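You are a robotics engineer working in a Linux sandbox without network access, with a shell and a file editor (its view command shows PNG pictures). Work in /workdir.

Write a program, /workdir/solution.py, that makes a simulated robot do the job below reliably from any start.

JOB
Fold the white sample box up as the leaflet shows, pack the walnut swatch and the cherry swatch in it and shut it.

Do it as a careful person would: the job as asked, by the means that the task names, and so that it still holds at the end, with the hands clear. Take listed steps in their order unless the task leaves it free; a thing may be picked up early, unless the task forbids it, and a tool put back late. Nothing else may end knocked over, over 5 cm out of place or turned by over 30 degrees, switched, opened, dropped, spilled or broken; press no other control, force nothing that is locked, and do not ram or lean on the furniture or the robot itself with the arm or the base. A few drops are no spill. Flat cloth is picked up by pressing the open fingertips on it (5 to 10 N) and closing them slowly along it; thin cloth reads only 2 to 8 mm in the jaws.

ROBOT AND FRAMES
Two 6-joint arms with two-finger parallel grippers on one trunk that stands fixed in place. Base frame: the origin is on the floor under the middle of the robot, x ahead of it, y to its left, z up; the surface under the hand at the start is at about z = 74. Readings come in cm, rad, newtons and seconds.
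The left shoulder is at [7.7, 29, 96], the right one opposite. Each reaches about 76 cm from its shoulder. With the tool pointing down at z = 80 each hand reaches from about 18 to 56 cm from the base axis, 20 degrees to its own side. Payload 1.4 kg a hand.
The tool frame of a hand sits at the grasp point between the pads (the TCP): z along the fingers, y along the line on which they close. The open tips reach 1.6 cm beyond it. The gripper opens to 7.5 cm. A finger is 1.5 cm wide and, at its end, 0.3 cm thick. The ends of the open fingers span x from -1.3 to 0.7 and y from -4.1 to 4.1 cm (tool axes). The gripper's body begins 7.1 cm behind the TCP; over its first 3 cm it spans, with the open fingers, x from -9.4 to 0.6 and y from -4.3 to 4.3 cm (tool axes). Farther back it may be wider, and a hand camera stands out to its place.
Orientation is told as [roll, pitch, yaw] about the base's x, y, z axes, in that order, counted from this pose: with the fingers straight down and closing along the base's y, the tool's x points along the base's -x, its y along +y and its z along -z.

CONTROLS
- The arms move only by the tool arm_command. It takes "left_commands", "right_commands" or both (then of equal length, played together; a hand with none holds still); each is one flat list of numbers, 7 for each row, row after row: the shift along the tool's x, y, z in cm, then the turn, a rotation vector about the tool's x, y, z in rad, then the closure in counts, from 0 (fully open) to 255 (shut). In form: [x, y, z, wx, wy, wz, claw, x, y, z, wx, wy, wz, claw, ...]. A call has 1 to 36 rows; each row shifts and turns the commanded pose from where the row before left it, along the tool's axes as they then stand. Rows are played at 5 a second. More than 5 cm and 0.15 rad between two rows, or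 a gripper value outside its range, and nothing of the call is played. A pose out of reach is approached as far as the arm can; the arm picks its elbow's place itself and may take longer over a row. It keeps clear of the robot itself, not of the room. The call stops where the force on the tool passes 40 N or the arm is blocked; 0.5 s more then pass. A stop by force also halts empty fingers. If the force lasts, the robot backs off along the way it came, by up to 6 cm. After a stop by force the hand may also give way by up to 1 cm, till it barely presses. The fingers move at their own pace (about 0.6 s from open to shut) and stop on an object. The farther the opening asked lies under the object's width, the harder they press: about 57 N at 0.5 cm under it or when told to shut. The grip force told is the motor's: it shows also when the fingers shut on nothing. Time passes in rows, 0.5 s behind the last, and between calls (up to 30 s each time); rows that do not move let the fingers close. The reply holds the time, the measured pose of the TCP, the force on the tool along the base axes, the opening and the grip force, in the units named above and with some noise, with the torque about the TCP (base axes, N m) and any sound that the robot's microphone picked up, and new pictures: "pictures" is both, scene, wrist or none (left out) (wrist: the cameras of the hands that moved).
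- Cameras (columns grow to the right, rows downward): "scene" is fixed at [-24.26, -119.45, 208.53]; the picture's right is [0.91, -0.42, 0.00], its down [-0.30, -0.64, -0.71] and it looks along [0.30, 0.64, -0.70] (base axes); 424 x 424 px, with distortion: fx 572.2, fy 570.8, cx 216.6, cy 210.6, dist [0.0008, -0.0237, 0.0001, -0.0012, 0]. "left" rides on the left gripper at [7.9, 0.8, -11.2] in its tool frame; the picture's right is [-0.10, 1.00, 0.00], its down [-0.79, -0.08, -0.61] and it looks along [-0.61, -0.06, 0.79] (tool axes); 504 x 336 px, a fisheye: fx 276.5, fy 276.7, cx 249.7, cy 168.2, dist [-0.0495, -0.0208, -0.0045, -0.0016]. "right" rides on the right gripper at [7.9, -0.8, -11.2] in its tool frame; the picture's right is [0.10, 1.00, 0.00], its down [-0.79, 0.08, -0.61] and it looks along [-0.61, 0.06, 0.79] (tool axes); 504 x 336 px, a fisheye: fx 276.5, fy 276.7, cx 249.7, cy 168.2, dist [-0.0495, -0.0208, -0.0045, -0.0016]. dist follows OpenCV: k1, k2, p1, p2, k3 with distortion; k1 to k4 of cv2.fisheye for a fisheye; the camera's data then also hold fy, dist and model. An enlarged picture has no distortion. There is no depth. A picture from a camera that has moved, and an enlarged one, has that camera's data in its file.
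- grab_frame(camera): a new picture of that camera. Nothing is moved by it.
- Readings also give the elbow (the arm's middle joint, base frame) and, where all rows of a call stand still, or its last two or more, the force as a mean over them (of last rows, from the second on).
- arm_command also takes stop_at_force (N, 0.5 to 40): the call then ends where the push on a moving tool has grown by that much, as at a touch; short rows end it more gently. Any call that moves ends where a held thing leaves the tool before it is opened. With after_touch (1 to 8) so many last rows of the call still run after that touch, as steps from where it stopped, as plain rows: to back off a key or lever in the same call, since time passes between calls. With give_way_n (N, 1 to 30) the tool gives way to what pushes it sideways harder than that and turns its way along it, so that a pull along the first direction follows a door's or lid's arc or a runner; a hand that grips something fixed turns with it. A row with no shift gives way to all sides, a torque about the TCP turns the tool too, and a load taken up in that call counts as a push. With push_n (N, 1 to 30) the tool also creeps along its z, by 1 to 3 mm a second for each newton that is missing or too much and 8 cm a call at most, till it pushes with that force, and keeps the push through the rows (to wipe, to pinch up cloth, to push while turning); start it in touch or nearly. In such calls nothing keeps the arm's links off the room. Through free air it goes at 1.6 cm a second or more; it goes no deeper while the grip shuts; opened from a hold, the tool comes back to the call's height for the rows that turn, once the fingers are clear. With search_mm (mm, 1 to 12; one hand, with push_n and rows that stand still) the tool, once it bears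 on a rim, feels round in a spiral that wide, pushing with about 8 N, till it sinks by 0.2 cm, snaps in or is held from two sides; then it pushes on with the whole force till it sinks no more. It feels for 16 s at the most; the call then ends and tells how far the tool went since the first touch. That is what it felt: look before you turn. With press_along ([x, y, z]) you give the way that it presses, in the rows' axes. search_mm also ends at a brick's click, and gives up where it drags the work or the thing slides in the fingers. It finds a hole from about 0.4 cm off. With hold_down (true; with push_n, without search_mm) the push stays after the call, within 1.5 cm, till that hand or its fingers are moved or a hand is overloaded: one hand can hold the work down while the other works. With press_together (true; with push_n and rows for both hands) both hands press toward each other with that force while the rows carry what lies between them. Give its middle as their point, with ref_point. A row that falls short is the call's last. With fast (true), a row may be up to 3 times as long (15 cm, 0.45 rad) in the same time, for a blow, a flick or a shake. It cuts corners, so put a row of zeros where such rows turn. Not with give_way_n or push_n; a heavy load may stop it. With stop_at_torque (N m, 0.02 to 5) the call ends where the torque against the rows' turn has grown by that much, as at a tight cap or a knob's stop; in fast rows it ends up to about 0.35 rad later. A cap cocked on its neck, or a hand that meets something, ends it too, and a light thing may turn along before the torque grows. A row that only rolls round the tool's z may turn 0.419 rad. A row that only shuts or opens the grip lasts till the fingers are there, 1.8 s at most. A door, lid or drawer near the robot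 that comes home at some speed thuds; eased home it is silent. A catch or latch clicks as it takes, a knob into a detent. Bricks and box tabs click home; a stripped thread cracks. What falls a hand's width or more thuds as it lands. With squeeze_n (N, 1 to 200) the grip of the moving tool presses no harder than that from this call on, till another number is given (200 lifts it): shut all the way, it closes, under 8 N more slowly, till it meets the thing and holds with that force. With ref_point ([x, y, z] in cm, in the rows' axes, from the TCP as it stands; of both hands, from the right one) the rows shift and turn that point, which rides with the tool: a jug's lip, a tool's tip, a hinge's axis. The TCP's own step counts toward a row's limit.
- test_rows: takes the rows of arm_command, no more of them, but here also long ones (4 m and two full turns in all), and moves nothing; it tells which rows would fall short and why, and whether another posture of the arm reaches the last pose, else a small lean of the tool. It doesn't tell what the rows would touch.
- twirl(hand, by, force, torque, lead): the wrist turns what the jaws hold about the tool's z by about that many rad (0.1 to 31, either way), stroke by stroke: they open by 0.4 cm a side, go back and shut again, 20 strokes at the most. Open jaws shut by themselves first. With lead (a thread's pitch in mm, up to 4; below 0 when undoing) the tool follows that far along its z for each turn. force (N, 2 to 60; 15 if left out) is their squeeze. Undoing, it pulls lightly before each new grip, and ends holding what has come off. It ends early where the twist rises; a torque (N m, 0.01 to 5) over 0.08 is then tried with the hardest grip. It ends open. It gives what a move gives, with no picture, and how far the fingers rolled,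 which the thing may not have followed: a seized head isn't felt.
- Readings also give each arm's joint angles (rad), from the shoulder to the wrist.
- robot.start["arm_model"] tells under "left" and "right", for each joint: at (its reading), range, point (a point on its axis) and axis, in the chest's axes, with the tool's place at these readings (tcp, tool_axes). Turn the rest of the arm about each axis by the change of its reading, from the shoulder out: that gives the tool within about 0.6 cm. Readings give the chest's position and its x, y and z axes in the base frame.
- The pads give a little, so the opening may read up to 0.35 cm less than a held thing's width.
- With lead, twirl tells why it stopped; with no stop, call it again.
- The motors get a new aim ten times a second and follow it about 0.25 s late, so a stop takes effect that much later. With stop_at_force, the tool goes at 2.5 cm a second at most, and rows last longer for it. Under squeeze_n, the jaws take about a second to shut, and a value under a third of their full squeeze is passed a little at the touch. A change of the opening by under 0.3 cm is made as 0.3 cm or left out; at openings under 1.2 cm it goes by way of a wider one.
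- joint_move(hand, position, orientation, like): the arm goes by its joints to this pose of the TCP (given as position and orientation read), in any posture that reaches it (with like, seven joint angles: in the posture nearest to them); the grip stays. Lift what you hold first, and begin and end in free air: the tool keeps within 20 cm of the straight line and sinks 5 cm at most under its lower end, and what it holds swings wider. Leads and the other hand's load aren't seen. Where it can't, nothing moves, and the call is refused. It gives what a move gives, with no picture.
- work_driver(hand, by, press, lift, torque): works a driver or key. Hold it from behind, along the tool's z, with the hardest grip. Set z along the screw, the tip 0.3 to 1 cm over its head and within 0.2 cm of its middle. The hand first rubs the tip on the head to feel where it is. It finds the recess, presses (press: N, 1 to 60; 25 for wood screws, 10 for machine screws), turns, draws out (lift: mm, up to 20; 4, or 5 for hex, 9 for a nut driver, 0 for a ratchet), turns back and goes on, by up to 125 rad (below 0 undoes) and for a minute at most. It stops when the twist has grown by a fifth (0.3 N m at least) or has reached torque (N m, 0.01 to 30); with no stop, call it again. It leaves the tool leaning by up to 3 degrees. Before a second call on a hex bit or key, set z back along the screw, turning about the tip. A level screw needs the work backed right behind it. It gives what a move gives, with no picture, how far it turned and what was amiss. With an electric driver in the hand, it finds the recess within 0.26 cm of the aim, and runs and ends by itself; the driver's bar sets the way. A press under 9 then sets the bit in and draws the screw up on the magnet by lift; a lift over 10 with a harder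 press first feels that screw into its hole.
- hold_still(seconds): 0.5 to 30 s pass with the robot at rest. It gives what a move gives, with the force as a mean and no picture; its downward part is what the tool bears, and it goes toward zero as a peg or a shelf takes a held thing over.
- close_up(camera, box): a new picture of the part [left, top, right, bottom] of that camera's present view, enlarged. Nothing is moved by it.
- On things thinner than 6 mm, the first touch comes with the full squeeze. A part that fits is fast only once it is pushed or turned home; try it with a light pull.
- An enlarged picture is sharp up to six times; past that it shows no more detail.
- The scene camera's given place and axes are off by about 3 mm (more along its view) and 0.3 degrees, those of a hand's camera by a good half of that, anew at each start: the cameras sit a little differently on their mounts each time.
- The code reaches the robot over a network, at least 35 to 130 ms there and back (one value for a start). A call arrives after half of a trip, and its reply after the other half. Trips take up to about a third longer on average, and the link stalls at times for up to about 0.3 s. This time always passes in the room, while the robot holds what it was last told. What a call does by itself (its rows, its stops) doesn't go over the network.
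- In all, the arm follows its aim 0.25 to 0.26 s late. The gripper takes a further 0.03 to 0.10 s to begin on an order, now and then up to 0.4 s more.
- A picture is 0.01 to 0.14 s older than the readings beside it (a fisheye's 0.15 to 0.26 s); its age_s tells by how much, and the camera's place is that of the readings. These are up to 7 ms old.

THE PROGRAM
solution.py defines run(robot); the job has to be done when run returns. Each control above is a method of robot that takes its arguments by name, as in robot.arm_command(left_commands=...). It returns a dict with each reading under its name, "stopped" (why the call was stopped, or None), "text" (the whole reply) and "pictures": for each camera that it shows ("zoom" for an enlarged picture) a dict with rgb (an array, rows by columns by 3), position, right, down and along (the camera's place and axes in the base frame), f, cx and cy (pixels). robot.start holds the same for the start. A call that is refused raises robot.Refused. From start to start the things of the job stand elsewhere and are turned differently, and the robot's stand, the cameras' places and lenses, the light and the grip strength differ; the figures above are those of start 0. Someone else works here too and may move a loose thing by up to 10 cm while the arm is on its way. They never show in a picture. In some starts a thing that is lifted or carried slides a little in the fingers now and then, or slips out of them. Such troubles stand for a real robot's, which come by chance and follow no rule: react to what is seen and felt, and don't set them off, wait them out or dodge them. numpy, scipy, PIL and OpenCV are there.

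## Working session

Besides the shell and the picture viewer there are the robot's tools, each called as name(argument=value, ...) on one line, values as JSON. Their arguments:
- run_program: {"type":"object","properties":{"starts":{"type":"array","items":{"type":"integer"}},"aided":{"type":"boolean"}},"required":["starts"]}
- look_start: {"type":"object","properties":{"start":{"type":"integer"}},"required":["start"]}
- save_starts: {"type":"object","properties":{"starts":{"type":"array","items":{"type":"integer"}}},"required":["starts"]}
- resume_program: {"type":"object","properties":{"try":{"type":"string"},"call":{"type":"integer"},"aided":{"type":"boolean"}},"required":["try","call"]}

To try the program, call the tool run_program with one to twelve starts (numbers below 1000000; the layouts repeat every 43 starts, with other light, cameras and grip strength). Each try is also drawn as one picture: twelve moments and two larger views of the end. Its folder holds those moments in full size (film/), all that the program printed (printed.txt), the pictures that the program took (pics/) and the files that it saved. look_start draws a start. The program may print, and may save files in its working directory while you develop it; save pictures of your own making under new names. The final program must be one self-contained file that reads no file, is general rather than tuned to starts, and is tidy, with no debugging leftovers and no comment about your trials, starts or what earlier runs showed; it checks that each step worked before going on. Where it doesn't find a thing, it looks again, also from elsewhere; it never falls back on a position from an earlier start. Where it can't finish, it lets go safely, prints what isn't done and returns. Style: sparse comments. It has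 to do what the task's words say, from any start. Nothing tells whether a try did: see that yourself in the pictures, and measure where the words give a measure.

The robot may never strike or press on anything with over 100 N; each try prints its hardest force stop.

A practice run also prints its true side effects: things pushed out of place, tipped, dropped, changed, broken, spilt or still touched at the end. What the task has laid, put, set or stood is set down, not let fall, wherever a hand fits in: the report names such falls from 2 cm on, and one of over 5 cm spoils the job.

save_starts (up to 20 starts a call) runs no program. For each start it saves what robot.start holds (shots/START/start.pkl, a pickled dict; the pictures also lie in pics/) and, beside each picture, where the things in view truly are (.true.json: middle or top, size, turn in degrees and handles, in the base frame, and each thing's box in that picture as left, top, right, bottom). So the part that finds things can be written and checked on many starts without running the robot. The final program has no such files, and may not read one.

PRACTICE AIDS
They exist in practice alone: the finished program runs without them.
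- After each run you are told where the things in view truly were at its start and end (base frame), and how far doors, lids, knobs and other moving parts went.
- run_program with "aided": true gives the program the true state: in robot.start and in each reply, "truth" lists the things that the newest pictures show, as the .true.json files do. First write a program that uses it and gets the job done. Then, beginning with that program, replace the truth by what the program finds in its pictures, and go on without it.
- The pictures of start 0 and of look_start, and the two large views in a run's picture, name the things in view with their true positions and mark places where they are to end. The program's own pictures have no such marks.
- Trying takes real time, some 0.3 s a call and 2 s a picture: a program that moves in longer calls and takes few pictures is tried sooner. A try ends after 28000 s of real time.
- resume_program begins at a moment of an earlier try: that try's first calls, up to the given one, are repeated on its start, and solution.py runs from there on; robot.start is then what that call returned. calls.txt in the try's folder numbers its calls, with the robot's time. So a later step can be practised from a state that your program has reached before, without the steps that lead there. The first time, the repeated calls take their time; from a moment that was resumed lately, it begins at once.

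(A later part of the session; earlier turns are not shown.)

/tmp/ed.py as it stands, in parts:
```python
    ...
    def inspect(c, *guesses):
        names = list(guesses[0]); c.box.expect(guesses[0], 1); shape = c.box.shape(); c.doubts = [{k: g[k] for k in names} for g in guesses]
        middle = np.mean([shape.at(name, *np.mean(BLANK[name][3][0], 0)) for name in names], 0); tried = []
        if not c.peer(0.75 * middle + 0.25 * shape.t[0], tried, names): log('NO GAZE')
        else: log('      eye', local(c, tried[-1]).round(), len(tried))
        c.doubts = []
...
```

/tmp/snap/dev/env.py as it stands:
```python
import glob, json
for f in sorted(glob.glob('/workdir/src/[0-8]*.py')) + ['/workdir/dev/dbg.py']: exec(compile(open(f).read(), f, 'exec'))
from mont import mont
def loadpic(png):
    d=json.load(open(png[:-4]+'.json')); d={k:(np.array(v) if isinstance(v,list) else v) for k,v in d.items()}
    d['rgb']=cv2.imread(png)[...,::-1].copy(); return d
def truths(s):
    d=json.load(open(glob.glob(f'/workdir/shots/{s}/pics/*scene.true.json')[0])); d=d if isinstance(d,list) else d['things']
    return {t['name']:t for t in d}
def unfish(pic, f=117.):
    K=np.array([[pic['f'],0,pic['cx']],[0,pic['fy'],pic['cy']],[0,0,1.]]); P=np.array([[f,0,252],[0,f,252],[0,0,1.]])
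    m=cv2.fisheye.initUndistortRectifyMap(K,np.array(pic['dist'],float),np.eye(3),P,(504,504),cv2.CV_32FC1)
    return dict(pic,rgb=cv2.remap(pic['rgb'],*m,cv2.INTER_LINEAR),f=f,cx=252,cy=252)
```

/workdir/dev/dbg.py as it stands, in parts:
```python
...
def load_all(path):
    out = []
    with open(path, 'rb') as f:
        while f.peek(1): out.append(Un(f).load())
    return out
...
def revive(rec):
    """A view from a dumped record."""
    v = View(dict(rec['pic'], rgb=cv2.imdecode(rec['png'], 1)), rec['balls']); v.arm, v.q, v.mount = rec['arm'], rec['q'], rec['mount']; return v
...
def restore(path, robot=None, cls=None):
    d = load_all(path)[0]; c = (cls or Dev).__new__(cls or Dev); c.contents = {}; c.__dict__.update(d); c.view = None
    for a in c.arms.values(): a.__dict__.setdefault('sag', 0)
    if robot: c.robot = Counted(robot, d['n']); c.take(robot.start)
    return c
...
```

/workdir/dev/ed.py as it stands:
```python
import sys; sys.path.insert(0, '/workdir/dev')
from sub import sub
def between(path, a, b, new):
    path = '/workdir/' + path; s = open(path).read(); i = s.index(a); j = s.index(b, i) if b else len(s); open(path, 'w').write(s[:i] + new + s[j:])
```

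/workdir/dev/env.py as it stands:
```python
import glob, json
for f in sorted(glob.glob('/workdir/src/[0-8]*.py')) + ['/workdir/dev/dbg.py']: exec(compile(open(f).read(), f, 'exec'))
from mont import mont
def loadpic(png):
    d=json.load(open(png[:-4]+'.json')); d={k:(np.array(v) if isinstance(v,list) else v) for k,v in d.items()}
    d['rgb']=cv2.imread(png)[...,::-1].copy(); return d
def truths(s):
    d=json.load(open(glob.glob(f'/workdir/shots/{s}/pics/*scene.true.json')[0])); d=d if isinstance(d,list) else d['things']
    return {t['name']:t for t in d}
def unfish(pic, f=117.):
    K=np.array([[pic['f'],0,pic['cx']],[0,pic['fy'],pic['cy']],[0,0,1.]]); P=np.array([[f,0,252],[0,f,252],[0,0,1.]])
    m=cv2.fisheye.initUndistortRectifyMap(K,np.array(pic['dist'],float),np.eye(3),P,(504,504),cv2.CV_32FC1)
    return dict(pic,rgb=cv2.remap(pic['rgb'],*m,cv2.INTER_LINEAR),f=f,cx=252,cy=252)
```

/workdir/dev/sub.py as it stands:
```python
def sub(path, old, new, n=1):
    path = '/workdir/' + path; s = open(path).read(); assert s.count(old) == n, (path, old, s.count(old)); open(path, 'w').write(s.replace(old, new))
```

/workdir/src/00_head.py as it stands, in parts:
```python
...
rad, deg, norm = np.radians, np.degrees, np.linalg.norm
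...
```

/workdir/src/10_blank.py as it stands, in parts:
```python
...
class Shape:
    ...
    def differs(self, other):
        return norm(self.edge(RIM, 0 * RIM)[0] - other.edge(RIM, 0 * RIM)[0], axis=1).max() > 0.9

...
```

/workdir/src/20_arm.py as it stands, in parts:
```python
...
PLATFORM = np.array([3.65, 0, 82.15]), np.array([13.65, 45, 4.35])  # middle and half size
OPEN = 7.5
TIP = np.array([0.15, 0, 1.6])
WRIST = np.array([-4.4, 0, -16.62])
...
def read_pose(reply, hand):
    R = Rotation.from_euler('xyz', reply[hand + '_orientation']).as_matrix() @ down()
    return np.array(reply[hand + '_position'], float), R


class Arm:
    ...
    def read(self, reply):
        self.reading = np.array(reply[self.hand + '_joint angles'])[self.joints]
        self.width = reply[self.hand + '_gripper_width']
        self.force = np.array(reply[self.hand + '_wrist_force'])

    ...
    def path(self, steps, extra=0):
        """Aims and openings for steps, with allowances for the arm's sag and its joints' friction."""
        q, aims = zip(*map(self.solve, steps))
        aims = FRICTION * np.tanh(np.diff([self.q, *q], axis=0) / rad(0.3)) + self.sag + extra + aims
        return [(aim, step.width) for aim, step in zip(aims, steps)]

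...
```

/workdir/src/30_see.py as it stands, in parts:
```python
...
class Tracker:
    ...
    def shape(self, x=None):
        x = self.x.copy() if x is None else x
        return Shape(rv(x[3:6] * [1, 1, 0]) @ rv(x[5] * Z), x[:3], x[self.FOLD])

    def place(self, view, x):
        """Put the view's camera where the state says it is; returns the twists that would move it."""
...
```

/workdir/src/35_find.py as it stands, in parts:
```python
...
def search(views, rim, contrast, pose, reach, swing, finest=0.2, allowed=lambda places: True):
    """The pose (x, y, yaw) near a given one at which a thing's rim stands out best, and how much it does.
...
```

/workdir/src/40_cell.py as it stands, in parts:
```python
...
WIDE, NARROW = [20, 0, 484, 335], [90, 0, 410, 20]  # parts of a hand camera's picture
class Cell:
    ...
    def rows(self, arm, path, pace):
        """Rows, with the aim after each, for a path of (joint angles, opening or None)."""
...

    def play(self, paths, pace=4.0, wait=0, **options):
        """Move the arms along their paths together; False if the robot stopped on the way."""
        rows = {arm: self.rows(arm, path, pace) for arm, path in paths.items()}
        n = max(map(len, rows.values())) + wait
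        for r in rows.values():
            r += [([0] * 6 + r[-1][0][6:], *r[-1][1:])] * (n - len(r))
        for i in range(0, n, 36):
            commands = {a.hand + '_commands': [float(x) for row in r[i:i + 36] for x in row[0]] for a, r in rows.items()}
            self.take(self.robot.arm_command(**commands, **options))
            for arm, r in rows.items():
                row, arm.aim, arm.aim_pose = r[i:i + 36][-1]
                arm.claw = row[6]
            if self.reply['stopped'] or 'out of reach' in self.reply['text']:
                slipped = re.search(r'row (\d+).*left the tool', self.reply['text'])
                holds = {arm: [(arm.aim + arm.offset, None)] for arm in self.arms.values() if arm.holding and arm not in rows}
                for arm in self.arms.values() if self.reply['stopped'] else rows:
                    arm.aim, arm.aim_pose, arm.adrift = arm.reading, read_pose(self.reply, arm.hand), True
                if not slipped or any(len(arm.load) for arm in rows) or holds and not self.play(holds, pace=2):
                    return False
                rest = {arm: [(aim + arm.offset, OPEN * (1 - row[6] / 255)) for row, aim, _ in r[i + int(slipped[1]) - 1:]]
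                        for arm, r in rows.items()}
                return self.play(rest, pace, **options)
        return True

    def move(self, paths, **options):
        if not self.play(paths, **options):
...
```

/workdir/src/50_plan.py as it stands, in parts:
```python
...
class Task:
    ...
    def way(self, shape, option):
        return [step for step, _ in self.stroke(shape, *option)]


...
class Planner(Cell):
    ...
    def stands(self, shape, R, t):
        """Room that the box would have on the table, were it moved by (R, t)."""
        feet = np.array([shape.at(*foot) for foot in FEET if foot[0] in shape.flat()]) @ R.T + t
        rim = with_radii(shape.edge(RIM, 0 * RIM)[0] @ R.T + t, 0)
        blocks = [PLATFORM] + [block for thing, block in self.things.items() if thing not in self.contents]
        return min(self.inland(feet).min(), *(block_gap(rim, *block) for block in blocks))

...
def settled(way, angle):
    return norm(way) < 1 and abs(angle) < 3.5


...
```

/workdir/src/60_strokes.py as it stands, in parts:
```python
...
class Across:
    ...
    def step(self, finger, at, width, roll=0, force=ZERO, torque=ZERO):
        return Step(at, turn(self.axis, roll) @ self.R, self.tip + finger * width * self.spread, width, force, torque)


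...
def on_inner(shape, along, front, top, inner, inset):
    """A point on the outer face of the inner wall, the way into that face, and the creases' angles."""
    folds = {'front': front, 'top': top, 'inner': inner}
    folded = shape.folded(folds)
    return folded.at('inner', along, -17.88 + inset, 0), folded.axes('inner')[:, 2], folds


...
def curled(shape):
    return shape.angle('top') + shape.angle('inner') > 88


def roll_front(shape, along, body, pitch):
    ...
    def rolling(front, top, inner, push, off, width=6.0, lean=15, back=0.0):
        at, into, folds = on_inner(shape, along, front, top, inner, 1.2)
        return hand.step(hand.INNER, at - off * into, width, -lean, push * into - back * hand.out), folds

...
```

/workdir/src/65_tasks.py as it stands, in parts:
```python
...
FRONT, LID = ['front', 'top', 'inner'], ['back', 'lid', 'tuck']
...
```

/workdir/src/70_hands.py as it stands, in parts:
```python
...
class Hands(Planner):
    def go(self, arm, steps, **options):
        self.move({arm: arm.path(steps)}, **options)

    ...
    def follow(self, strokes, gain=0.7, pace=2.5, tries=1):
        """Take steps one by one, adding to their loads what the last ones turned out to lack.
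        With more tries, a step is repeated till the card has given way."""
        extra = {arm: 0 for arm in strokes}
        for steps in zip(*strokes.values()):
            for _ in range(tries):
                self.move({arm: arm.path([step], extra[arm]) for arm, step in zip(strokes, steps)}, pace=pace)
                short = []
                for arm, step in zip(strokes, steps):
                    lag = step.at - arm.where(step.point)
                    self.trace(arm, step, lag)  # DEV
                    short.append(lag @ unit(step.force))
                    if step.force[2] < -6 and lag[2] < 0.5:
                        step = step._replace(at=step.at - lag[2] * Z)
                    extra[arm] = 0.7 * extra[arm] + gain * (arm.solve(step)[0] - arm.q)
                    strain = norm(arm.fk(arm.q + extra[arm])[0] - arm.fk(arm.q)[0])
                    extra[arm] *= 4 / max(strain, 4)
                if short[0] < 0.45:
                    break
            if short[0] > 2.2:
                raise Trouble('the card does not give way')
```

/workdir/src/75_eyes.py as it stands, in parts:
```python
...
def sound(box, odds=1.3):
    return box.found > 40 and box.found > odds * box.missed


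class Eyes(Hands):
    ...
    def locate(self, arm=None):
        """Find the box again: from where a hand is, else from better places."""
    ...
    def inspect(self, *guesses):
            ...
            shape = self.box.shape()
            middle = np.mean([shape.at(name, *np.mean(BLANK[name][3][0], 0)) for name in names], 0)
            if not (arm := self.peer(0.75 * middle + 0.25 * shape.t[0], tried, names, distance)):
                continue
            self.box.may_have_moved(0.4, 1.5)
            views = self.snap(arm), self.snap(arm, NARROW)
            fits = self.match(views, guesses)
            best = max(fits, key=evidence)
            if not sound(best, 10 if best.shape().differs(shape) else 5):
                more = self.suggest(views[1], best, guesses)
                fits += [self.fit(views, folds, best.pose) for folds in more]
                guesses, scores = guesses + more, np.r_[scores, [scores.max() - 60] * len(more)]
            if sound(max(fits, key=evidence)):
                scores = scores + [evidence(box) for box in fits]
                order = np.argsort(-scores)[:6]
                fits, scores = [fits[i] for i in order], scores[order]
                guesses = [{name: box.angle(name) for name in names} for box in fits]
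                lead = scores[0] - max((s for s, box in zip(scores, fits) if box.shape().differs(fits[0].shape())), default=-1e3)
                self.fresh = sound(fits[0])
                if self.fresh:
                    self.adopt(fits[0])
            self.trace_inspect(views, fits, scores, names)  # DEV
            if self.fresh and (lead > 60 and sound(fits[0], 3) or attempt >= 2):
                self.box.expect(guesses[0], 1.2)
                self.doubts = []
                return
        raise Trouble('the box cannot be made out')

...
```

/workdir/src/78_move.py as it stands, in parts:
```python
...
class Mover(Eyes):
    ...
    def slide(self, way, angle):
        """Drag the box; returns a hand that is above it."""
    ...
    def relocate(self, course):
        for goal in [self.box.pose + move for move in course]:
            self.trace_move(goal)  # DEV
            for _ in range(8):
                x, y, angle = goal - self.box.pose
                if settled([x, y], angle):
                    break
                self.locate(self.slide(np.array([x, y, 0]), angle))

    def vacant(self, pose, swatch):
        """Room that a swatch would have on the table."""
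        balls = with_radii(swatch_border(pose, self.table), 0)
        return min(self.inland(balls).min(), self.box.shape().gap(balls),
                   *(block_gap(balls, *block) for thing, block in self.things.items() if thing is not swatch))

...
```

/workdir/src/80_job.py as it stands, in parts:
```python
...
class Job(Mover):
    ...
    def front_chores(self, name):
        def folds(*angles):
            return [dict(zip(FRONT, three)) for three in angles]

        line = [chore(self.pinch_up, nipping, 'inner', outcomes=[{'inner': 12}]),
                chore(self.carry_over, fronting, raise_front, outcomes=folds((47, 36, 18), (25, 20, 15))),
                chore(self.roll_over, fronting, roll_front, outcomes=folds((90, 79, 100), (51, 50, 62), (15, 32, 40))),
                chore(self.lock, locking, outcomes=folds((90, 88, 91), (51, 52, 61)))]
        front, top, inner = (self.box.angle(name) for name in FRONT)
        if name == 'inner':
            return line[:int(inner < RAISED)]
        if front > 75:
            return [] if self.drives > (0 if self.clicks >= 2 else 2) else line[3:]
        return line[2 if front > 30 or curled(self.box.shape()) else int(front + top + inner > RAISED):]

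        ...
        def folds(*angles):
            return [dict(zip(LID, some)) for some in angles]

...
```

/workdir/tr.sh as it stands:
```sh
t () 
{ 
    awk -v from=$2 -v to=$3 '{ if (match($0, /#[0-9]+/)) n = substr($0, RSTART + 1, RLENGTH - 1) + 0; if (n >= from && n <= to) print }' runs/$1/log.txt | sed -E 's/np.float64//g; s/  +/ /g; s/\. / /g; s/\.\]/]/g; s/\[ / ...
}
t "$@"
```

```bash
cd /workdir && cat dev/q5.py | head -40; bash tr.sh 075_start3 353 387 150 | grep -v "look" | head -30; echo; bash tr.sh 075_start30 345 396 150 | grep -v look | head -50
```

```text
exec(open('dev/env.py').read())
# replays the first gaze of each recorded inspection through the present inspect()
class Stop(Exception): pass
class Re(Dev):
    dump = False
    def peer(c, *a, **k):
        if not c.pairs: raise Stop
        c.queue = list(c.pairs.pop(0)); return c.queue[0]['arm']
    def snap(c, arm, box=WIDE):
        r = c.queue.pop(0); c.T = r['T']; v = revive(r); c.box.place(v, c.box.x); return v
    def trace_inspect(c, views, fits, scores, names):
        c.out.append(' '.join('%d/%d%s' % (f.found, f.missed, '*' * int(f.shape().differs(fits[0].shape()))) for f in fits[:4])); c.best = fits[0]
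rng = np.random.default_rng(1); n = 0
for run in sys.argv[1:]:
    recs = load_all('runs/%s/looks.pkl' % run); groups = []
    for a, b in zip(recs, recs[1:]):
        if b.get('narrow'):
            if groups and groups[-1][-1][1]['n'] > a['n'] - 5 and groups[-1][-1][1]['guesses'] == b['guesses']: groups[-1].append((a, b))
            else: groups.append([(a, b)])
    for g in groups:
        a = g[0][0]; st = max(int(os.path.basename(p)[:-4]) for p in glob.glob('runs/%s/st/*.pkl' % run) if int(os.path.basename(p)[:-4]) < a['n'])
        c = restore('runs/%s/st/%d.pkl' % (run, st), cls=Re); c.box = deepcopy(a['box']); c.pairs = list(g); c.out = []; c.doubts = []
        c.box.expect({k: v + rng.normal(0, 1) for k, v in a['T'].items() if abs(v) > 3}, 1.2)
        guesses = [dict(x) for x in a['guesses']]; names = list(guesses[0])
        if names == ['back', 'lid']:
            for x in guesses: x['tuck'] = 44 if x['back'] > 18 else 52
            names = list(guesses[0])
        t0 = time.time(); end = 'ok'
        try: c.inspect(*guesses)
        except Stop: end = 'MORE'
        except Trouble: end = 'TROUBLE'
        T = np.array([c.T.get(k, np.nan) for k in names]); got = np.array([c.best.angle(k) for k in names]); n += 1; bad = np.nanmax(np.abs(T - got)) > 7
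        if bad or end != 'ok' or len(c.out) > 1: print(run[4:], a['n'], ABBR[names[0]], T.round(), got.round(), 'BAD' if bad else '', end, '%.0fs' % (time.time() - t0), ' | '.join(c.out), flush=True)
print(n)
 #353 NARROW front [50 33 15] true [48 34 14] eye [-9 -20 25] 866/57 708/300* 613/263*
#353 = t=548 front=48 top=34 inner=14 FS=88 FFE=90 FBE=90 NS=92 NFE=90 NBE=87 (39.1, 5.9, 74.1, -17.0, 0) | est err(0.2 -0.3 -1) 
#353 ROLL_OVER front wall: right (0, -1, 0) merit 1.18 help (('base', 0, 5.5), 25, 0.0, 270, 35, -90)
 #356 l at [-0.1 5.7 1.2] lag [0.1 -0.1 -0.2] F [0 -2 -3] ff [0 0 0] w0.0 NFE=90 inner=14 top=34 front=48 FFE=90 (39.1, 5.9, -17.0)
 #360 r at [-0.2 -12.8 7.5] lag [0.2 0.1 0.2] F [0 1 -1] ff [0 0 0] w6.0 (39.1, 5.9, -17.0)
 #361 r at [0.1 -12.6 7.7] lag [-0.1 0 0 ] F [0 -1 1] ff [0 0 0] w6.0 (39.1, 5.9, -17.0)
 #362 r at [0.3 -7.4 8.3] lag [-0.3 -0.7 -0.3] F [0 0 -1] ff [0 1 -1] w6.0 (39.1, 5.9, -17.0)
 #363 r at [0.1 -5.6 6.2] lag [-0.1 0.5 0.6] F [0 1 -2] ff [0 1 -3] w6.0 (39.1, 5.9, -17.0)
 #364 r at [-0.6 -5.9 3.6] lag [0.6 1.8 1.6] F [0 1 -2] ff [0 0 -5] w5.5 (39.1, 5.9, -17.0)
 #365 r at [-0.5 -6 3.3] lag [0.5 1.7 0.8] F [0 3 -3] ff [0 0 -5] w4.6 front=55 (39.1, 5.9, -17.0)
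 #366 r at [-0.1 -4.8 2.7] lag [0.1 0.2 0.4] F [0 3 -3] ff [0 1 -5] w4.2 front=71 (39.1, 5.9, -17.0)
 #367 r at [0 -4.9 2.4] lag [0 -0.3 0 ] F [0 2 -2] ff [0 2 -4] w3.6 front=78 (39.1, 5.9, -17.0)
 #368 r at [0.3 -8.2 0.6] lag [-0.3 -0.1 0.9] F [0 2 -4] ff [0 2 -9] w3.7 front=83 (39.1, 5.9, -17.0)
 !! #369 arm_command stopped in row 1 (right hand): the held thing left the tool; the commanded pose is now the measured one
 #371 r at [0.4 -8.4 0.4] lag [-0.4 0 0 ] F [-1 3 -10] ff [0 2 -12] w3.4 inner=24 top=36 front=79 (39.1, 6.2, -18.0)
 !! #372 arm_command stopped in row 2 (right hand): the held thing left the tool; the commanded pose is now the measured one
 #374 r at [0.2 -7.5 1.5] lag [-0.2 -0.8 -1 ] F [0 2 1] ff [0 2 0] w3.3 inner=13 top=31 front=77 (39.4, 7.2, -17.0)
 #386 NARROW front [46 28 10] true [48 21 12] eye [-8 -11 28] 773/82 699/69* 626/54* 786/191*
#386 = t=596 front=48 top=21 inner=12 FS=88 FFE=90 FBE=90 NS=92 NFE=90 NBE=87 (39.6, 7.8, 74.2, -17.0, 0) | est err(0.4 -0.5 -1) top=28/21
#386 ROLL_OVER front wall: right (0, -1, 0) merit 1.17 help (('base', 0, 5.5), 25, 0.0, 270, 35, -90)

 #345 NARROW front [50 40 21] true [48 44 15] eye [-11 -19 25] 771/75 621/410* 501/373*
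#345 = t=543 front=48 top=44 inner=15 FS=89 FFE=89 FBE=86 NS=90 NFE=89 NBE=90 (39.3, 9.8, 74.1, 17.0, 0) | est err(0.1 -0.1 0) top=40/44 inner=21/15
#345 ROLL_OVER front wall: right (-2.2, -1, 0) merit 0.90 help (('base', 0, 5.5), 25, 0.0, 315, 35, -90)
 #348 l at [-0.1 5.6 0.8] lag [0.2 -0.2 0.2] F [0 -1 -0] ff [0 0 0] w0.0 front=48 NFE=89 top=44 inner=15 FFE=89 (39.3, 9.8, 17.0)
 #352 r at [-2.4 -11.8 7.7] lag [0.2 0 0.3] F [0 0 -0] ff [0 0 0] w6.2 (39.3, 9.8, 17.0)
 #353 r at [-2.3 -11.8 7.6] lag [0.1 0 0.3] F [0 -1 3] ff [0 0 0] w6.2 (39.3, 9.8, 17.0)
 #354 r at [-2.2 -11.7 8.1] lag [0 0 -0.1] F [0 -1 3] ff [0 0 0] w6.2 (39.3, 9.8, 17.0)
 #355 r at [-2.1 -7 7.7] lag [-0.1 -0.4 -0.1] F [0 0 0] ff [0 1 -1] w6.2 (39.3, 9.8, 17.0)
 #356 r at [-2.6 -5.2 6.3] lag [0.4 0.2 0.5] F [0 0 0] ff [0 1 -3] w6.2 (39.3, 9.8, 17.0)
 #357 r at [-2.4 -6.3 4.6] lag [0.2 2.2 0.6] F [0 3 -3] ff [0 0 -5] w5.5 front=35 top=46 (39.3, 9.8, 17.0)
 #358 r at [-2.4 -7.2 4.3] lag [0.2 2.9 -0.2] F [0 7 -6] ff [0 0 -5] w4.7 front=34 top=51 (39.3, 9.8, 17.0)
 #359 r at [-2.3 -8.1 2.8] lag [0.1 3.5 0.4] F [0 11 -7] ff [0 1 -5] w4.3 front=17 top=68 (39.3, 9.8, 17.0)
 #360 r at [-2.4 -8.7 2.4] lag [0.2 3.5 0 ] F [0 12 -6] ff [0 2 -4] w3.7 top=74 (39.3, 9.8, 17.0)
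 #361 r at [-2.4 -12.6 0.9] lag [0.2 4.3 0.6] F [-1 13 -7] ff [0 2 -9] w3.5 front=0 top=89 inner=17 (39.3, 9.9, 16.0)
 #362 r at [-2.4 -12.5 1 ] lag [0.2 4.1 -0.6] F [-1 13 -12] ff [0 2 -12] w3.4 top=91 (39.3, 9.9, 16.0)
 #363 r at [-2.5 -12.5 1.2] lag [0.3 4.2 -0.7] F [0 14 -1] ff [0 2 0] w3.4 front=3 (39.3, 9.9, 16.0)
#363 TROUBLE Trouble('the card does not give way') t=565 front=3 top=92 inner=17 FS=89 FFE=89 FBE=86 NS=90 NFE=89 NBE=90 (39.3, 9.9, 74.1, 16.0, 0)
 #371 NARROW front [17 31 38] true [18 50 15] eye [-2 -9 30] 612/55 426/131* 408/164* 392/294*
#371 = t=580 front=18 top=50 inner=15 FS=89 FFE=89 FBE=86 NS=90 NFE=89 NBE=90 (39.3, 9.9, 74.1, 16.0, 0) | est err(0.1 -0.1 1) top=31/50 inner=38/15
#371 CARRY_OVER front wall: right (0, -1, 0) merit 1.01 help (('base', 0, 5.5), 25, 0.0, 315, 35, -90)
 #374 l at [-0.1 5.5 0.7] lag [0.2 0 0.3] F [0 0 1] ff [0 0 0] w0.0 front=18 top=50 inner=15 (39.3, 9.9, 16.0)
 #378 r at [-0.1 -14.7 4.8] lag [0.1 0.1 -0.1] F [0 1 -1] ff [0 0 0] w4.3 (39.3, 9.9, 16.0)
 #380 r at [-0.2 -12.7 4.1] lag [0.2 0.5 0.6] F [0 2 -2] ff [0 1 -3] w4.4 front=17 top=65 inner=18 (39.3, 9.9, 16.0)
 #381 r at [-0.2 -11.7 4.7] lag [0.2 0.1 0.3] F [0 1 0] ff [0 1 -3] w4.4 front=26 top=69 (39.3, 9.9, 16.0)
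 #382 r at [-0.2 -10.8 5.2] lag [0.2 0.2 0.3] F [0 1 1] ff [0 1 -2] w4.4 front=37 top=70 (39.3, 9.9, 16.0)
 #383 r at [-0.2 -9.6 5.6] lag [0.2 0.4 0.3] F [0 1 -0] ff [0 1 -3] w4.4 front=49 (39.3, 9.9, 16.0)
 #384 r at [-0.2 -8.4 5.9] lag [0.2 0.9 0.2] F [0 2 -2] ff [0 0 -3] w4.4 front=61 top=73 (39.3, 9.9, 16.0)
 #385 r at [-0.1 -6.8 5.6] lag [0.1 0.9 0 ] F [0 2 -3] ff [0 -1 -2] w4.4 front=77 top=77 inner=20 (39.3, 9.9, 16.0)
 #386 r at [-0.2 -4.6 5.1] lag [0.2 -1.1 0.6] F [0 2 -3] ff [0 3 -7] w4.3 front=90 top=76 FFE=90 (39.3, 9.9, 16.0)
 #387 r at [0 -5.3 4 ] lag [0 -0.2 0.7] F [0 -2 -3] ff [0 0 -7] w4.3 front=86 top=90 inner=29 (39.3, 9.9, 16.0)
 #388 r at [-0.1 -5.3 3.8] lag [0.1 -0.4 0.1] F [0 -4 -2] ff [0 -3 -7] w4.3 inner=34 (39.3, 9.9, 16.0)
 #394 NARROW front [43 44 24] true [42 51 16] eye [-11 -18 25] 806/82 694/304* 693/353*
#394 = t=611 front=42 top=51 inner=16 FS=90 FFE=89 FBE=86 NS=90 NFE=89 NBE=90 (39.3, 9.9, 74.1, 16.0, 0) | est err(0.1 0.1 1) top=44/51 inner=24/16
#394 ROLL_OVER front wall: right (-2.2, -1, 0) merit 0.90 help (('base', 0, 5.5), 25, 0.0, 315, 35, -90)
```

```bash
cd /workdir && bash tr.sh 075_start38 822 925 150 | grep -v "look" | head -50
```

```text
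 #822 NARROW front [52 31 16] true [51 33 14] eye [-12 -17 25] 856/144 543/301* 546/323*
#822 = t=1235 front=51 top=33 inner=14 FS=85 FFE=90 FBE=86 NS=86 NFE=89 NBE=87 (36.1, 18.2, 74.1, -2.0, 0) | est err(-0.5 -0.4 -1) 
#822 ROLL_OVER front wall: right (2.2, -1, 14) merit 1.50 help (('base', 0, 5.5), 25, 0.0, 315, 35, -90)
 #825 l at [-0.2 5.8 0.9] lag [0.1 -0.2 0.1] F [0 -2 -3] ff [0 0 0] w0.0 FFE=90 inner=14 top=33 front=51 NFE=89 (36.1, 18.2, -2.0)
 #829 r at [1.9 -12.5 7.4] lag [0.3 0.2 0.5] F [0 0 1] ff [0 0 0] w6.0 (36.1, 18.2, -2.0)
 #830 r at [2.2 -12.3 7.9] lag [0 -0.1 0.1] F [-1 -2 4] ff [0 0 0] w6.0 (36.1, 18.2, -2.0)
 #831 r at [2.1 -7.3 8.2] lag [0.1 -0.8 -0.2] F [0 -2 2] ff [0 1 -1] w6.0 (36.1, 18.2, -2.0)
 #832 r at [1.7 -5.7 6 ] lag [0.5 0.6 0.9] F [0 -1 1] ff [0 1 -3] w6.0 (36.1, 18.2, -2.0)
 #833 r at [1.5 -6.2 3.1] lag [0.7 2.1 2.1] F [0 -1 1] ff [0 0 -5] w5.4 (36.1, 18.2, -2.0)
 #834 r at [1.6 -6 3.1] lag [0.6 1.8 1 ] F [0 1 -0] ff [0 0 -5] w4.6 front=55 (36.1, 18.2, -2.0)
 #835 r at [1.9 -4.8 2.4] lag [0.3 0.2 0.7] F [0 1 -0] ff [0 1 -5] w4.2 front=73 (36.1, 18.2, -2.0)
 #836 r at [1.9 -5 2.1] lag [0.3 -0.2 0.3] F [0 2 0] ff [0 2 -4] w3.4 inner=13 top=30 front=79 (36.1, 18.2, -2.0)
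 #837 r at [2 -8.3 0.7] lag [0.2 0 0.8] F [0 1 -3] ff [0 2 -9] w3.4 inner=14 top=32 front=83 (36.1, 18.2, -2.0)
 !! #838 arm_command stopped in row 2 (right hand): the held thing left the tool; the commanded pose is now the measured one
 #840 r at [2 -8.2 0.2] lag [0.2 -0.1 0.2] F [1 2 -9] ff [0 2 -12] w3.4 inner=17 top=40 front=79 (36.3, 19.0, -5.0)
 #841 r at [2 -8.1 0.4] lag [0.2 -0.2 0.1] F [1 1 5] ff [0 2 0] w3.4 inner=13 top=34 front=83 (36.3, 19.0, -5.0)
 !! #849 arm_command stopped in row 3 (right hand): the held thing left the tool; the commanded pose is now the measured one
 #858 NARROW front [51 32 16] true [51 33 14] eye [1 -6 29] 462/47 467/41 425/49* 427/51*
#858 = t=1288 front=51 top=33 inner=14 FS=85 FFE=90 FBE=86 NS=86 NFE=89 NBE=87 (36.4, 19.3, 74.2, -5.0, 0) | est err(-0.4 -0.7 -0) 
#858 ROLL_OVER front wall: right (2.2, -1, 14) merit 1.50 help (('base', 0, 5.5), 25, 0.0, 315, 35, -90)
 #861 l at [-0.2 5.3 0.8] lag [0.3 -0.1 0.2] F [0 -1 -2] ff [0 0 0] w0.0 top=33 front=51 (36.4, 19.3, -5.0)
 #865 r at [2.1 -12.4 7.7] lag [0.1 0 0.2] F [0 1 -2] ff [0 0 0] w6.1 (36.4, 19.3, -5.0)
 #866 r at [2.2 -12.5 7.6] lag [0 0.1 0.2] F [0 -1 3] ff [0 0 0] w6.1 (36.4, 19.3, -5.0)
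 #867 r at [2.2 -12.4 7.8] lag [0 0.1 0.1] F [0 -1 3] ff [0 0 0] w6.1 (36.4, 19.3, -5.0)
 #868 r at [2.3 -7.2 8.7] lag [-0.1 -0.8 -0.7] F [0 0 -0] ff [0 1 -1] w6.1 (36.4, 19.3, -5.0)
 #869 r at [1.9 -5.6 6 ] lag [0.3 0.6 0.9] F [0 0 -1] ff [0 1 -3] w6.1 (36.4, 19.3, -5.0)
 #870 r at [1.4 -6.2 3.2] lag [0.8 2.1 2.1] F [0 0 -1] ff [0 0 -5] w5.5 (36.4, 19.3, -5.0)
 #871 r at [1.6 -5.9 3 ] lag [0.6 1.6 1.1] F [0 2 -2] ff [0 0 -5] w4.6 front=56 (36.4, 19.3, -5.0)
 #872 r at [2 -5 2.6] lag [0.2 0.4 0.5] F [0 2 -2] ff [0 1 -5] w4.2 front=72 (36.4, 19.3, -5.0)
 #873 r at [2.1 -5.1 2.3] lag [0.1 -0.2 0.1] F [0 2 -1] ff [0 2 -4] w3.6 top=31 front=80 (36.4, 19.3, -5.0)
 #874 r at [2.2 -8.2 0.5] lag [0 -0.1 1 ] F [0 1 -4] ff [0 2 -9] w3.6 inner=15 top=34 front=84 (36.4, 19.3, -5.0)
 #875 r at [2.3 -8.1 0.6] lag [-0.1 -0.2 -0.2] F [0 2 -9] ff [0 2 -12] w3.5 inner=16 front=85 (36.4, 19.3, -5.0)
 !! #876 arm_command stopped in row 3 (right hand): the held thing left the tool; the commanded pose is now the measured one
 #878 r at [2.4 -7.3 1.7] lag [-0.2 -1 -1.3] F [0 1 -0] ff [0 2 0] w3.3 inner=13 top=30 front=75 (36.4, 21.1, -3.0)
 #890 NARROW front [56 47 69] true [51 20 12] eye [1 -5 29] 308/114 302/169 217/110 213/122
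 #893 NARROW front [52 49 4] true [51 20 12] eye [0 13 21] 261/183 258/199 253/213 206/201*
 #897 NARROW front [52 10 23] true [51 20 12] eye [-6 -23 26] 873/92 800/88 856/93 626/67*
#897 = t=1361 front=51 top=20 inner=12 FS=87 FFE=90 FBE=86 NS=86 NFE=89 NBE=87 (36.9, 21.8, 74.1, -2.0, 0) | est err(-0.1 -0.8 -1) inner=23/12 top=10/
#897 ROLL_OVER front wall: right (-2.2, -1, 14) merit 1.07 help (('base', 0, 5.5), 25, 0.0, 315, 35, -90)
 #900 l at [0 5.2 0.9] lag [0.2 0.1 0.1] F [0 0 -0] ff [0 0 0] w0.0 top=20 front=51 FS=87 (36.9, 21.8, -2.0)
 #904 r at [-2.4 -13.5 7.3] lag [0.2 0.1 0.1] F [0 0 -1] ff [0 0 0] w6.0 (36.9, 21.8, -2.0)
 #905 r at [-2.1 -13.2 7.6] lag [-0.1 -0.1 -0.2] F [0 0 -0] ff [0 0 0] w6.0 (36.9, 21.8, -2.0)
 #906 r at [-2.3 -13.3 7.4] lag [0.1 -0.1 0 ] F [0 0 -0] ff [0 0 0] w6.0 (36.9, 21.8, -2.0)
 #907 r at [-1.8 -9 8.4] lag [-0.4 -0.1 -0.1] F [0 0 -1] ff [0 1 -1] w6.0 inner=14 top=25 front=68 (36.9, 21.8, -2.0)
 #908 r at [-1.8 -5 7.1] lag [-0.4 0 -0.2] F [0 1 -3] ff [0 1 -3] w6.0 inner=20 top=40 front=87 (36.9, 21.8, -2.0)
 #909 r at [-1.9 -4.2 5 ] lag [-0.3 0.1 0.3] F [-1 0 -5] ff [0 0 -5] w5.5 inner=30 top=63 front=89 NFE=91 (36.9, 21.8, -2.0)
 #910 r at [-1.9 -4.2 3.8] lag [-0.3 0 0.3] F [-1 0 -6] ff [0 0 -5] w4.6 FFE=93 inner=31 top=80 FS=88 NFE=93 NS=88 (36.9, 21.8, -2.0)
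 #911 r at [-2 -4.1 3.3] lag [-0.2 -0.5 -0.1] F [0 1 -5] ff [0 1 -5] w4.2 FFE=94 top=84 front=91 (36.9, 21.8, -2.0)
 #912 r at [-2 -4.6 3 ] lag [-0.2 -0.7 -0.6] F [0 1 -4] ff [0 2 -4] w3.4 FFE=92 top=93 front=89 FS=90 NFE=92 NS=90 (36.9, 21.8, -2.0)
 #913 r at [-2.1 -8 1.1] lag [-0.1 -0.3 0.5] F [0 0 -8] ff [0 2 -9] w3.4 inner=43 top=98 front=91 (36.9, 21.8, -2.0)
```

```bash
cd /workdir && cp -r src old/src_v10 && python3 - <<'EOF'
exec(open('/workdir/dev/ed.py').read())
sub('src/40_cell.py', '''    def play(self, paths, pace=4.0, wait=0, **options):
        """Move the arms along their paths together; False if the robot stopped on the way."""''',
'''    def play(self, paths, pace=4.0, wait=0, touch=False, **options):
        """Move the arms along their paths together; False if the robot stopped on the way. They go on if card has
        only slipped from between the fingers, and once more, slowly, if a touch that was meant came too hard."""''')
between('src/40_cell.py', '''                slipped = re.search(''', '''        return True

    def move''', '''                stop = re.search(r'row (\\d+).*(left the tool|passed its limit)', self.reply['text'])
                holds = {arm: [(arm.aim + arm.offset, None)] for arm in self.arms.values() if arm.holding and arm not in rows}
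                for arm in self.arms.values() if self.reply['stopped'] else rows:
                    arm.aim, arm.aim_pose, arm.adrift = arm.reading, read_pose(self.reply, arm.hand), True
                slipped = stop and stop[2] == 'left the tool'
                if not (slipped or stop and touch) or any(len(arm.load) for arm in rows):
                    return False
                if holds and not self.play(holds, pace=1.2, touch=True):
                    return False
                rest = {arm: [(aim + arm.offset, OPEN * (1 - row[6] / 255)) for row, aim, _ in r[i + int(stop[1]) - 1:]]
                        for arm, r in rows.items()}
                return self.play(rest, pace if slipped else 1, touch=touch and slipped, **options)
''')
sub('src/70_hands.py', '''        self.move({arm: arm.path(steps)}, **options)''', '''        self.move({arm: arm.path(steps)}, touch=any(step.force.any() for step in steps), **options)''')
sub('src/70_hands.py', '''for arm, step in zip(strokes, steps)}, pace=pace)''', '''for arm, step in zip(strokes, steps)}, pace=pace, touch=True)''')
sub('src/60_strokes.py', '''on_inner(shape, along, front, top, inner, 1.2)''', '''on_inner(shape, along, front, top, inner, np.interp(front + top + inner, [110, 183], [2.2, 1.2]))''')
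sub('src/80_job.py', '''folds((90, 79, 100), (51, 50, 62), (15, 32, 40))),''', '''folds((90, 79, 100), (51, 50, 62), (52, 56, 26), (17, 45, 20))),''')
sub('src/75_eyes.py', '''            if not sound(best, 10 if best.shape().differs(shape) else 5):''', '''            surprise = best.shape().differs(fits[0].shape())
            if surprise or not sound(best, 10 if best.shape().differs(shape) else 5):''')
sub('src/75_eyes.py', '''(lead > 60 and sound(fits[0], 3) or attempt >= 2)''', '''(lead > 60 and sound(fits[0], 3) and not surprise or attempt >= 2)''')
sub('src/20_arm.py', '''OPEN = 7.5
''', '''TRUNK = np.array([-10, 0, 40]), np.array([15, 25, 40])
OPEN = 7.5
''')
sub('src/50_plan.py', '''blocks = [PLATFORM] + [''', '''blocks = [PLATFORM, TRUNK] + [''')
between('src/78_move.py', '''            for _ in range(8):
                x, y, angle = goal''', '''    def vacant(''', '''            left = [np.inf, np.inf]
            for _ in range(8):
                x, y, angle = goal - self.box.pose
                left.append(norm([x, y, angle / 3]))
                if settled([x, y], angle) or left[-1] > left[-3] - 0.5:
                    break
                self.locate(self.slide(np.array([x, y, 0]), angle))

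''')
EOF
grep -h "= t=" runs/0[67]*/log.txt | grep -oE "front=[0-9]+ top=[0-9]+ inner=[0-9]+" | sed 's/[a-z=]//g' | awk '{k=int(($1+5)/10)*10" "int(($2+5)/10)*10" "int(($3+5)/10)*10; c[k]++} END {for (k in c) print c[k], k}' | sort -k2,2n -k3,3n | head -40
```

```text
1 10 30 50
2 10 30 40
2 10 50 60
1 20 10 70
1 20 30 50
2 20 30 40
1 20 50 20
4 20 50 60
2 30 10 70
1 30 30 50
1 40 10 70
6 40 20 10
1 40 40 20
1 40 50 20
1 50 10 50
2 50 10 80
1 50 20 70
2 50 20 10
5 50 30 10
7 50 30 70
8 50 30 20
20 50 40 20
6 50 40 10
1 50 50 10
1 50 50 20
3 50 50 60
1 50 60 30
1 90 70 110
134 90 80 100
548 90 90 90
2 90 100 90
25 90 100 80
```

```bash
cd /workdir && export OMP_NUM_THREADS=1 OPENBLAS_NUM_THREADS=1 && python3 - <<'EOF'
exec(open('/workdir/dev/ed.py').read())
sub('src/80_job.py', '''(52, 56, 26), (17, 45, 20))),''', '''(52, 56, 26), (15, 32, 40))),''')
EOF
cat > dev/q6.py <<'EOF'
exec(open('dev/env.py').read())
# replays recorded inspections RUN@N@guesses
class Stop(Exception): pass
class Re(Dev):
    dump = False
    def peer(c, *a, **k):
        if not c.pairs: raise Stop
        c.queue = list(c.pairs.pop(0)); return c.queue[0]['arm']
    def snap(c, arm, box=WIDE):
        r = c.queue.pop(0); c.T = r['T']; v = revive(r); c.box.place(v, c.box.x); return v
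    def trace_inspect(c, views, fits, scores, names):
        print('   ', ' '.join('%s %d/%d%s' % (np.round([f.angle(n) for n in names]), f.found, f.missed, '*' * int(f.shape().differs(fits[0].shape()))) for f in fits[:6]), scores.round()); c.best = fits[0]
for arg in sys.argv[1:]:
    run, n, G = arg.split('@'); n = int(n)
    recs = load_all('runs/%s/looks.pkl' % run)
    g = [(a, b) for a, b in zip(recs, recs[1:]) if b.get('narrow') and b['n'] == n]
    a = g[0][0]; st = max(int(os.path.basename(p)[:-4]) for p in glob.glob('runs/%s/st/*.pkl' % run) if int(os.path.basename(p)[:-4]) < a['n'])
    c = restore('runs/%s/st/%d.pkl' % (run, st), cls=Re); c.box = deepcopy(a['box']); c.pairs = list(g); c.doubts = []
    guesses = [dict(zip(FRONT, x)) for x in eval(G)]; t0 = time.time(); end = 'ok'
    try: c.inspect(*guesses)
    except Stop: end = 'MORE'
    print(arg, [round(c.T[k]) for k in FRONT], end, '%.0fs' % (time.time() - t0))
EOF
python3 - '075_start11@462@(50,32,15),(90,79,100),(51,50,62),(15,32,40)' '075_start11@462@(50,32,15),(90,79,100),(51,50,62),(52,56,26),(15,32,40)' '075_start30@371@(50,40,21),(90,79,100),(51,50,62),(52,56,26),(15,32,40)' '075_start3@386@(90,79,100),(51,50,62),(52,56,26),(15,32,40),(50,33,15)' < dev/q6.py 2>&1 | cut -c1-260
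```

```text
    [53. 57. 30.] 624/36 [54. 42. 50.] 610/42 [54. 31. 63.] 593/43 [54. 48. 61.] 528/49* [45. 28. 12.] 531/406* [23. 36. 44.] 521/469* [ 535.  512.  494.  454.  -53. -182.]
075_start11@462@(50,32,15),(90,79,100),(51,50,62),(15,32,40) [52, 56, 26] MORE 3s
    [54. 58. 27.] 628/35 [54. 65. 20.] 627/39 [54. 34. 59.] 624/40 [54. 48. 42.] 621/40 [54. 48. 61.] 528/49* [45. 28. 12.] 531/406* [576. 534. 529. 526. 454. -53.]
075_start11@462@(50,32,15),(90,79,100),(51,50,62),(52,56,26),(15,32,40) [52, 56, 26] MORE 3s
    [17. 31. 38.] 611/57 [19. 22. 45.] 619/51 [17. 38. 30.] 614/54 [21. 51.  9.] 595/69 [ 97.  79. 100.] 431/133* [40. 49. 64.] 410/161* [526. 508. 498. 456. 232. 168.]
075_start30@371@(50,40,21),(90,79,100),(51,50,62),(52,56,26),(15,32,40) [18, 50, 15] MORE 3s
    [45. 28. 10.] 775/80 [ 35.  74. 102.] 702/68* [ 35.  74. 114.] 695/79* [20. 36. 43.] 783/193* [ 38.  50. 117.] 611/59* [ 97.  79. 100.] 519/82* [655. 565. 542. 494. 488. 421.]
075_start3@386@(90,79,100),(51,50,62),(52,56,26),(15,32,40),(50,33,15) [48, 21, 12] MORE 3s
```

```bash
cd /workdir && sed -i "s/shape.angle('inner') > 88/shape.angle('inner') > 96/" src/60_strokes.py && sh lg4.sh 075_start38 0 9999 | cut -c1-150 | head -100
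```

```text
#10 =  (28 12 -16)
#10 CARRY [ 23.02 -9.42 -25.12] shade 0.17 -> [ 50 -37 0]
#23 =  (28 12 -16)
#23 CARRY [ 37. -14.79 -30.32] shade 0.44 -> [ 50 -37 0]
 #38 look r 0/0 UNSOUND
#38 =  (28 12 -16)
#38 MOVE [ 27.75 11.55 -16.77] -> [29. 10. 0.]
#61 =  (30 11 1)
#61 PINCH_UP inner: left ('inner', 1.2, -1, -14) 1.50
#73 = inner=13 (30 10 0)
#73 PINCH_UP far side: left (0, 1, -14) 1.50
#85 = FS=12 (30 10 0)
#85 CARRY_OVER far side: right (180, -5.5, -1, 28, (12, 32)) 0.87
#117 = FS=86 FFE=-36 FBE=-36 (30 10 0)
#117 MOVE [29.27 9.51 -0.61] -> [29. -2. 75.]
#227 =  (30 0 45)
#227 MOVE [29.18 0.11 44.84] -> [29. -2. 75.]
#331 =  (31 0 47)
#331 MOVE [30.22 0.03 46.83] -> [29. -2. 75.]
#435 =  (32 0 49)
#435 PINCH_UP near side: right (-5.5, -1, -14) 0.63
#447 = NS=15 (32 0 48)
#447 CARRY_OVER near side: right (180, -5.5, -1, -14, (12, 12)) 0.70
#481 = NS=88 NFE=-21 NBE=-26 (32 0 49)
#481 MOVE [31.45 0.37 47.83] -> [31. 2. 0.]
#525 = NS=83 (32 2 2)
#525 TURN_EAR far back ear: left (-1, 26) 1.50
#552 = FBE=87 (32 2 2)
#552 TURN_EAR far front ear: right (-1, 26) 1.50
#578 = FFE=86 (32 2 2)
#578 MOVE [31.24 1.7 1.04] -> [37. 2. 15.]
#613 =  (38 2 13)
#613 TURN_EAR near front ear: right (1, 24) 0.91
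#639 = NFE=87 (38 2 13)
#639 MOVE [36.77 1.68 12.74] -> [35. 26. 12.74]
#660 MOVE [35.06 25.75 9.58] -> [ 35. 26. -22.5]
#701 =  (36 26 -20)
#701 TURN_EAR near back ear: left (1, 24) 0.51
#729 = NS=87 NBE=88 (36 26 -20)
#744 MOVE [ 35.42 25.61 -20.17] -> [ 35.42 25.61 -10.09]
#768 MOVE [ 35.41 25.63 -11.23] -> [35. 18. 0.]
#791 =  (36 18 -2)
#791 CARRY_OVER front wall: right (-2.2, -1, 0) 1.27
 #793 look l 147/125 UNSOUND
#822 = FFE=90 front=51 top=33 (36 18 -2)
#822 ROLL_OVER front wall: right (2.2, -1, 14) 1.50
 !! #838 stopped in row 2 (right hand): the held thing left the tool; the commanded pose is now the measured o
 !! #849 stopped in row 3 (right hand): the held thing left the tool; the commanded pose is now the measured o
#858 =  (36 19 -5)
#858 ROLL_OVER front wall: right (2.2, -1, 14) 1.50
 !! #876 stopped in row 3 (right hand): the held thing left the tool; the commanded pose is now the measured o
#897 = top=20 (37 22 -2) |inner=23/12 top=10/20
#897 ROLL_OVER front wall: right (-2.2, -1, 14) 1.07
#926 = inner=100 front=90 top=79 (37 22 -2)
#926 LOCK front wall: left (0, -1, 14) 1.42
 !! #934 heard: click, click
#946 = inner=85 FS=90 top=94 (37 22 -2)
#946 MOVE [36.61 21.32 -2.31] -> [35. -2. 15.]
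#974 =  (35 -1 13)
#974 PINCH_UP tuck: left ('tuck', 5.5, 1, 0) 1.50
#986 = tuck=16 (35 -1 13)
#986 CARRY_OVER tuck: left ('tuck', 108, 3, 1, 0, (12, 32)) 1.09
#1014 = tuck=52 (35 -1 13)
#1014 MOVE [34.63 -1.3 12.22] -> [37. -2. 15.]
#1021 =  (37 -2 14)
#1021 PINCH_UP far wing: left (19.3, 1, 0) 0.53
#1032 = FW=15 (37 -2 14)
#1032 MOVE [36.57 -2.12 12.94] -> [37. 2. 15.]
#1047 =  (38 2 14)
#1047 CARRY_OVER far wing: left (180, 24.5, -1, -14, (12, 32)) 0.47
#1078 = FW=92 (38 2 15)
#1078 MOVE [37.25 1.79 13.79] -> [ 31. -14. -15.]
#1127 =  (32 -14 -11)
#1127 =  (32 -14 -11)
#1127 =  (32 -14 -11)
#1127 =  (32 -14 -11)
#1127 =  (32 -14 -11)
#1127 =  (32 -14 -11)
#1127 =  (32 -14 -11)
GAVE UP in wings the near wing is out of reach  (32 -14 -11)
END  (32 -14 -11)
```

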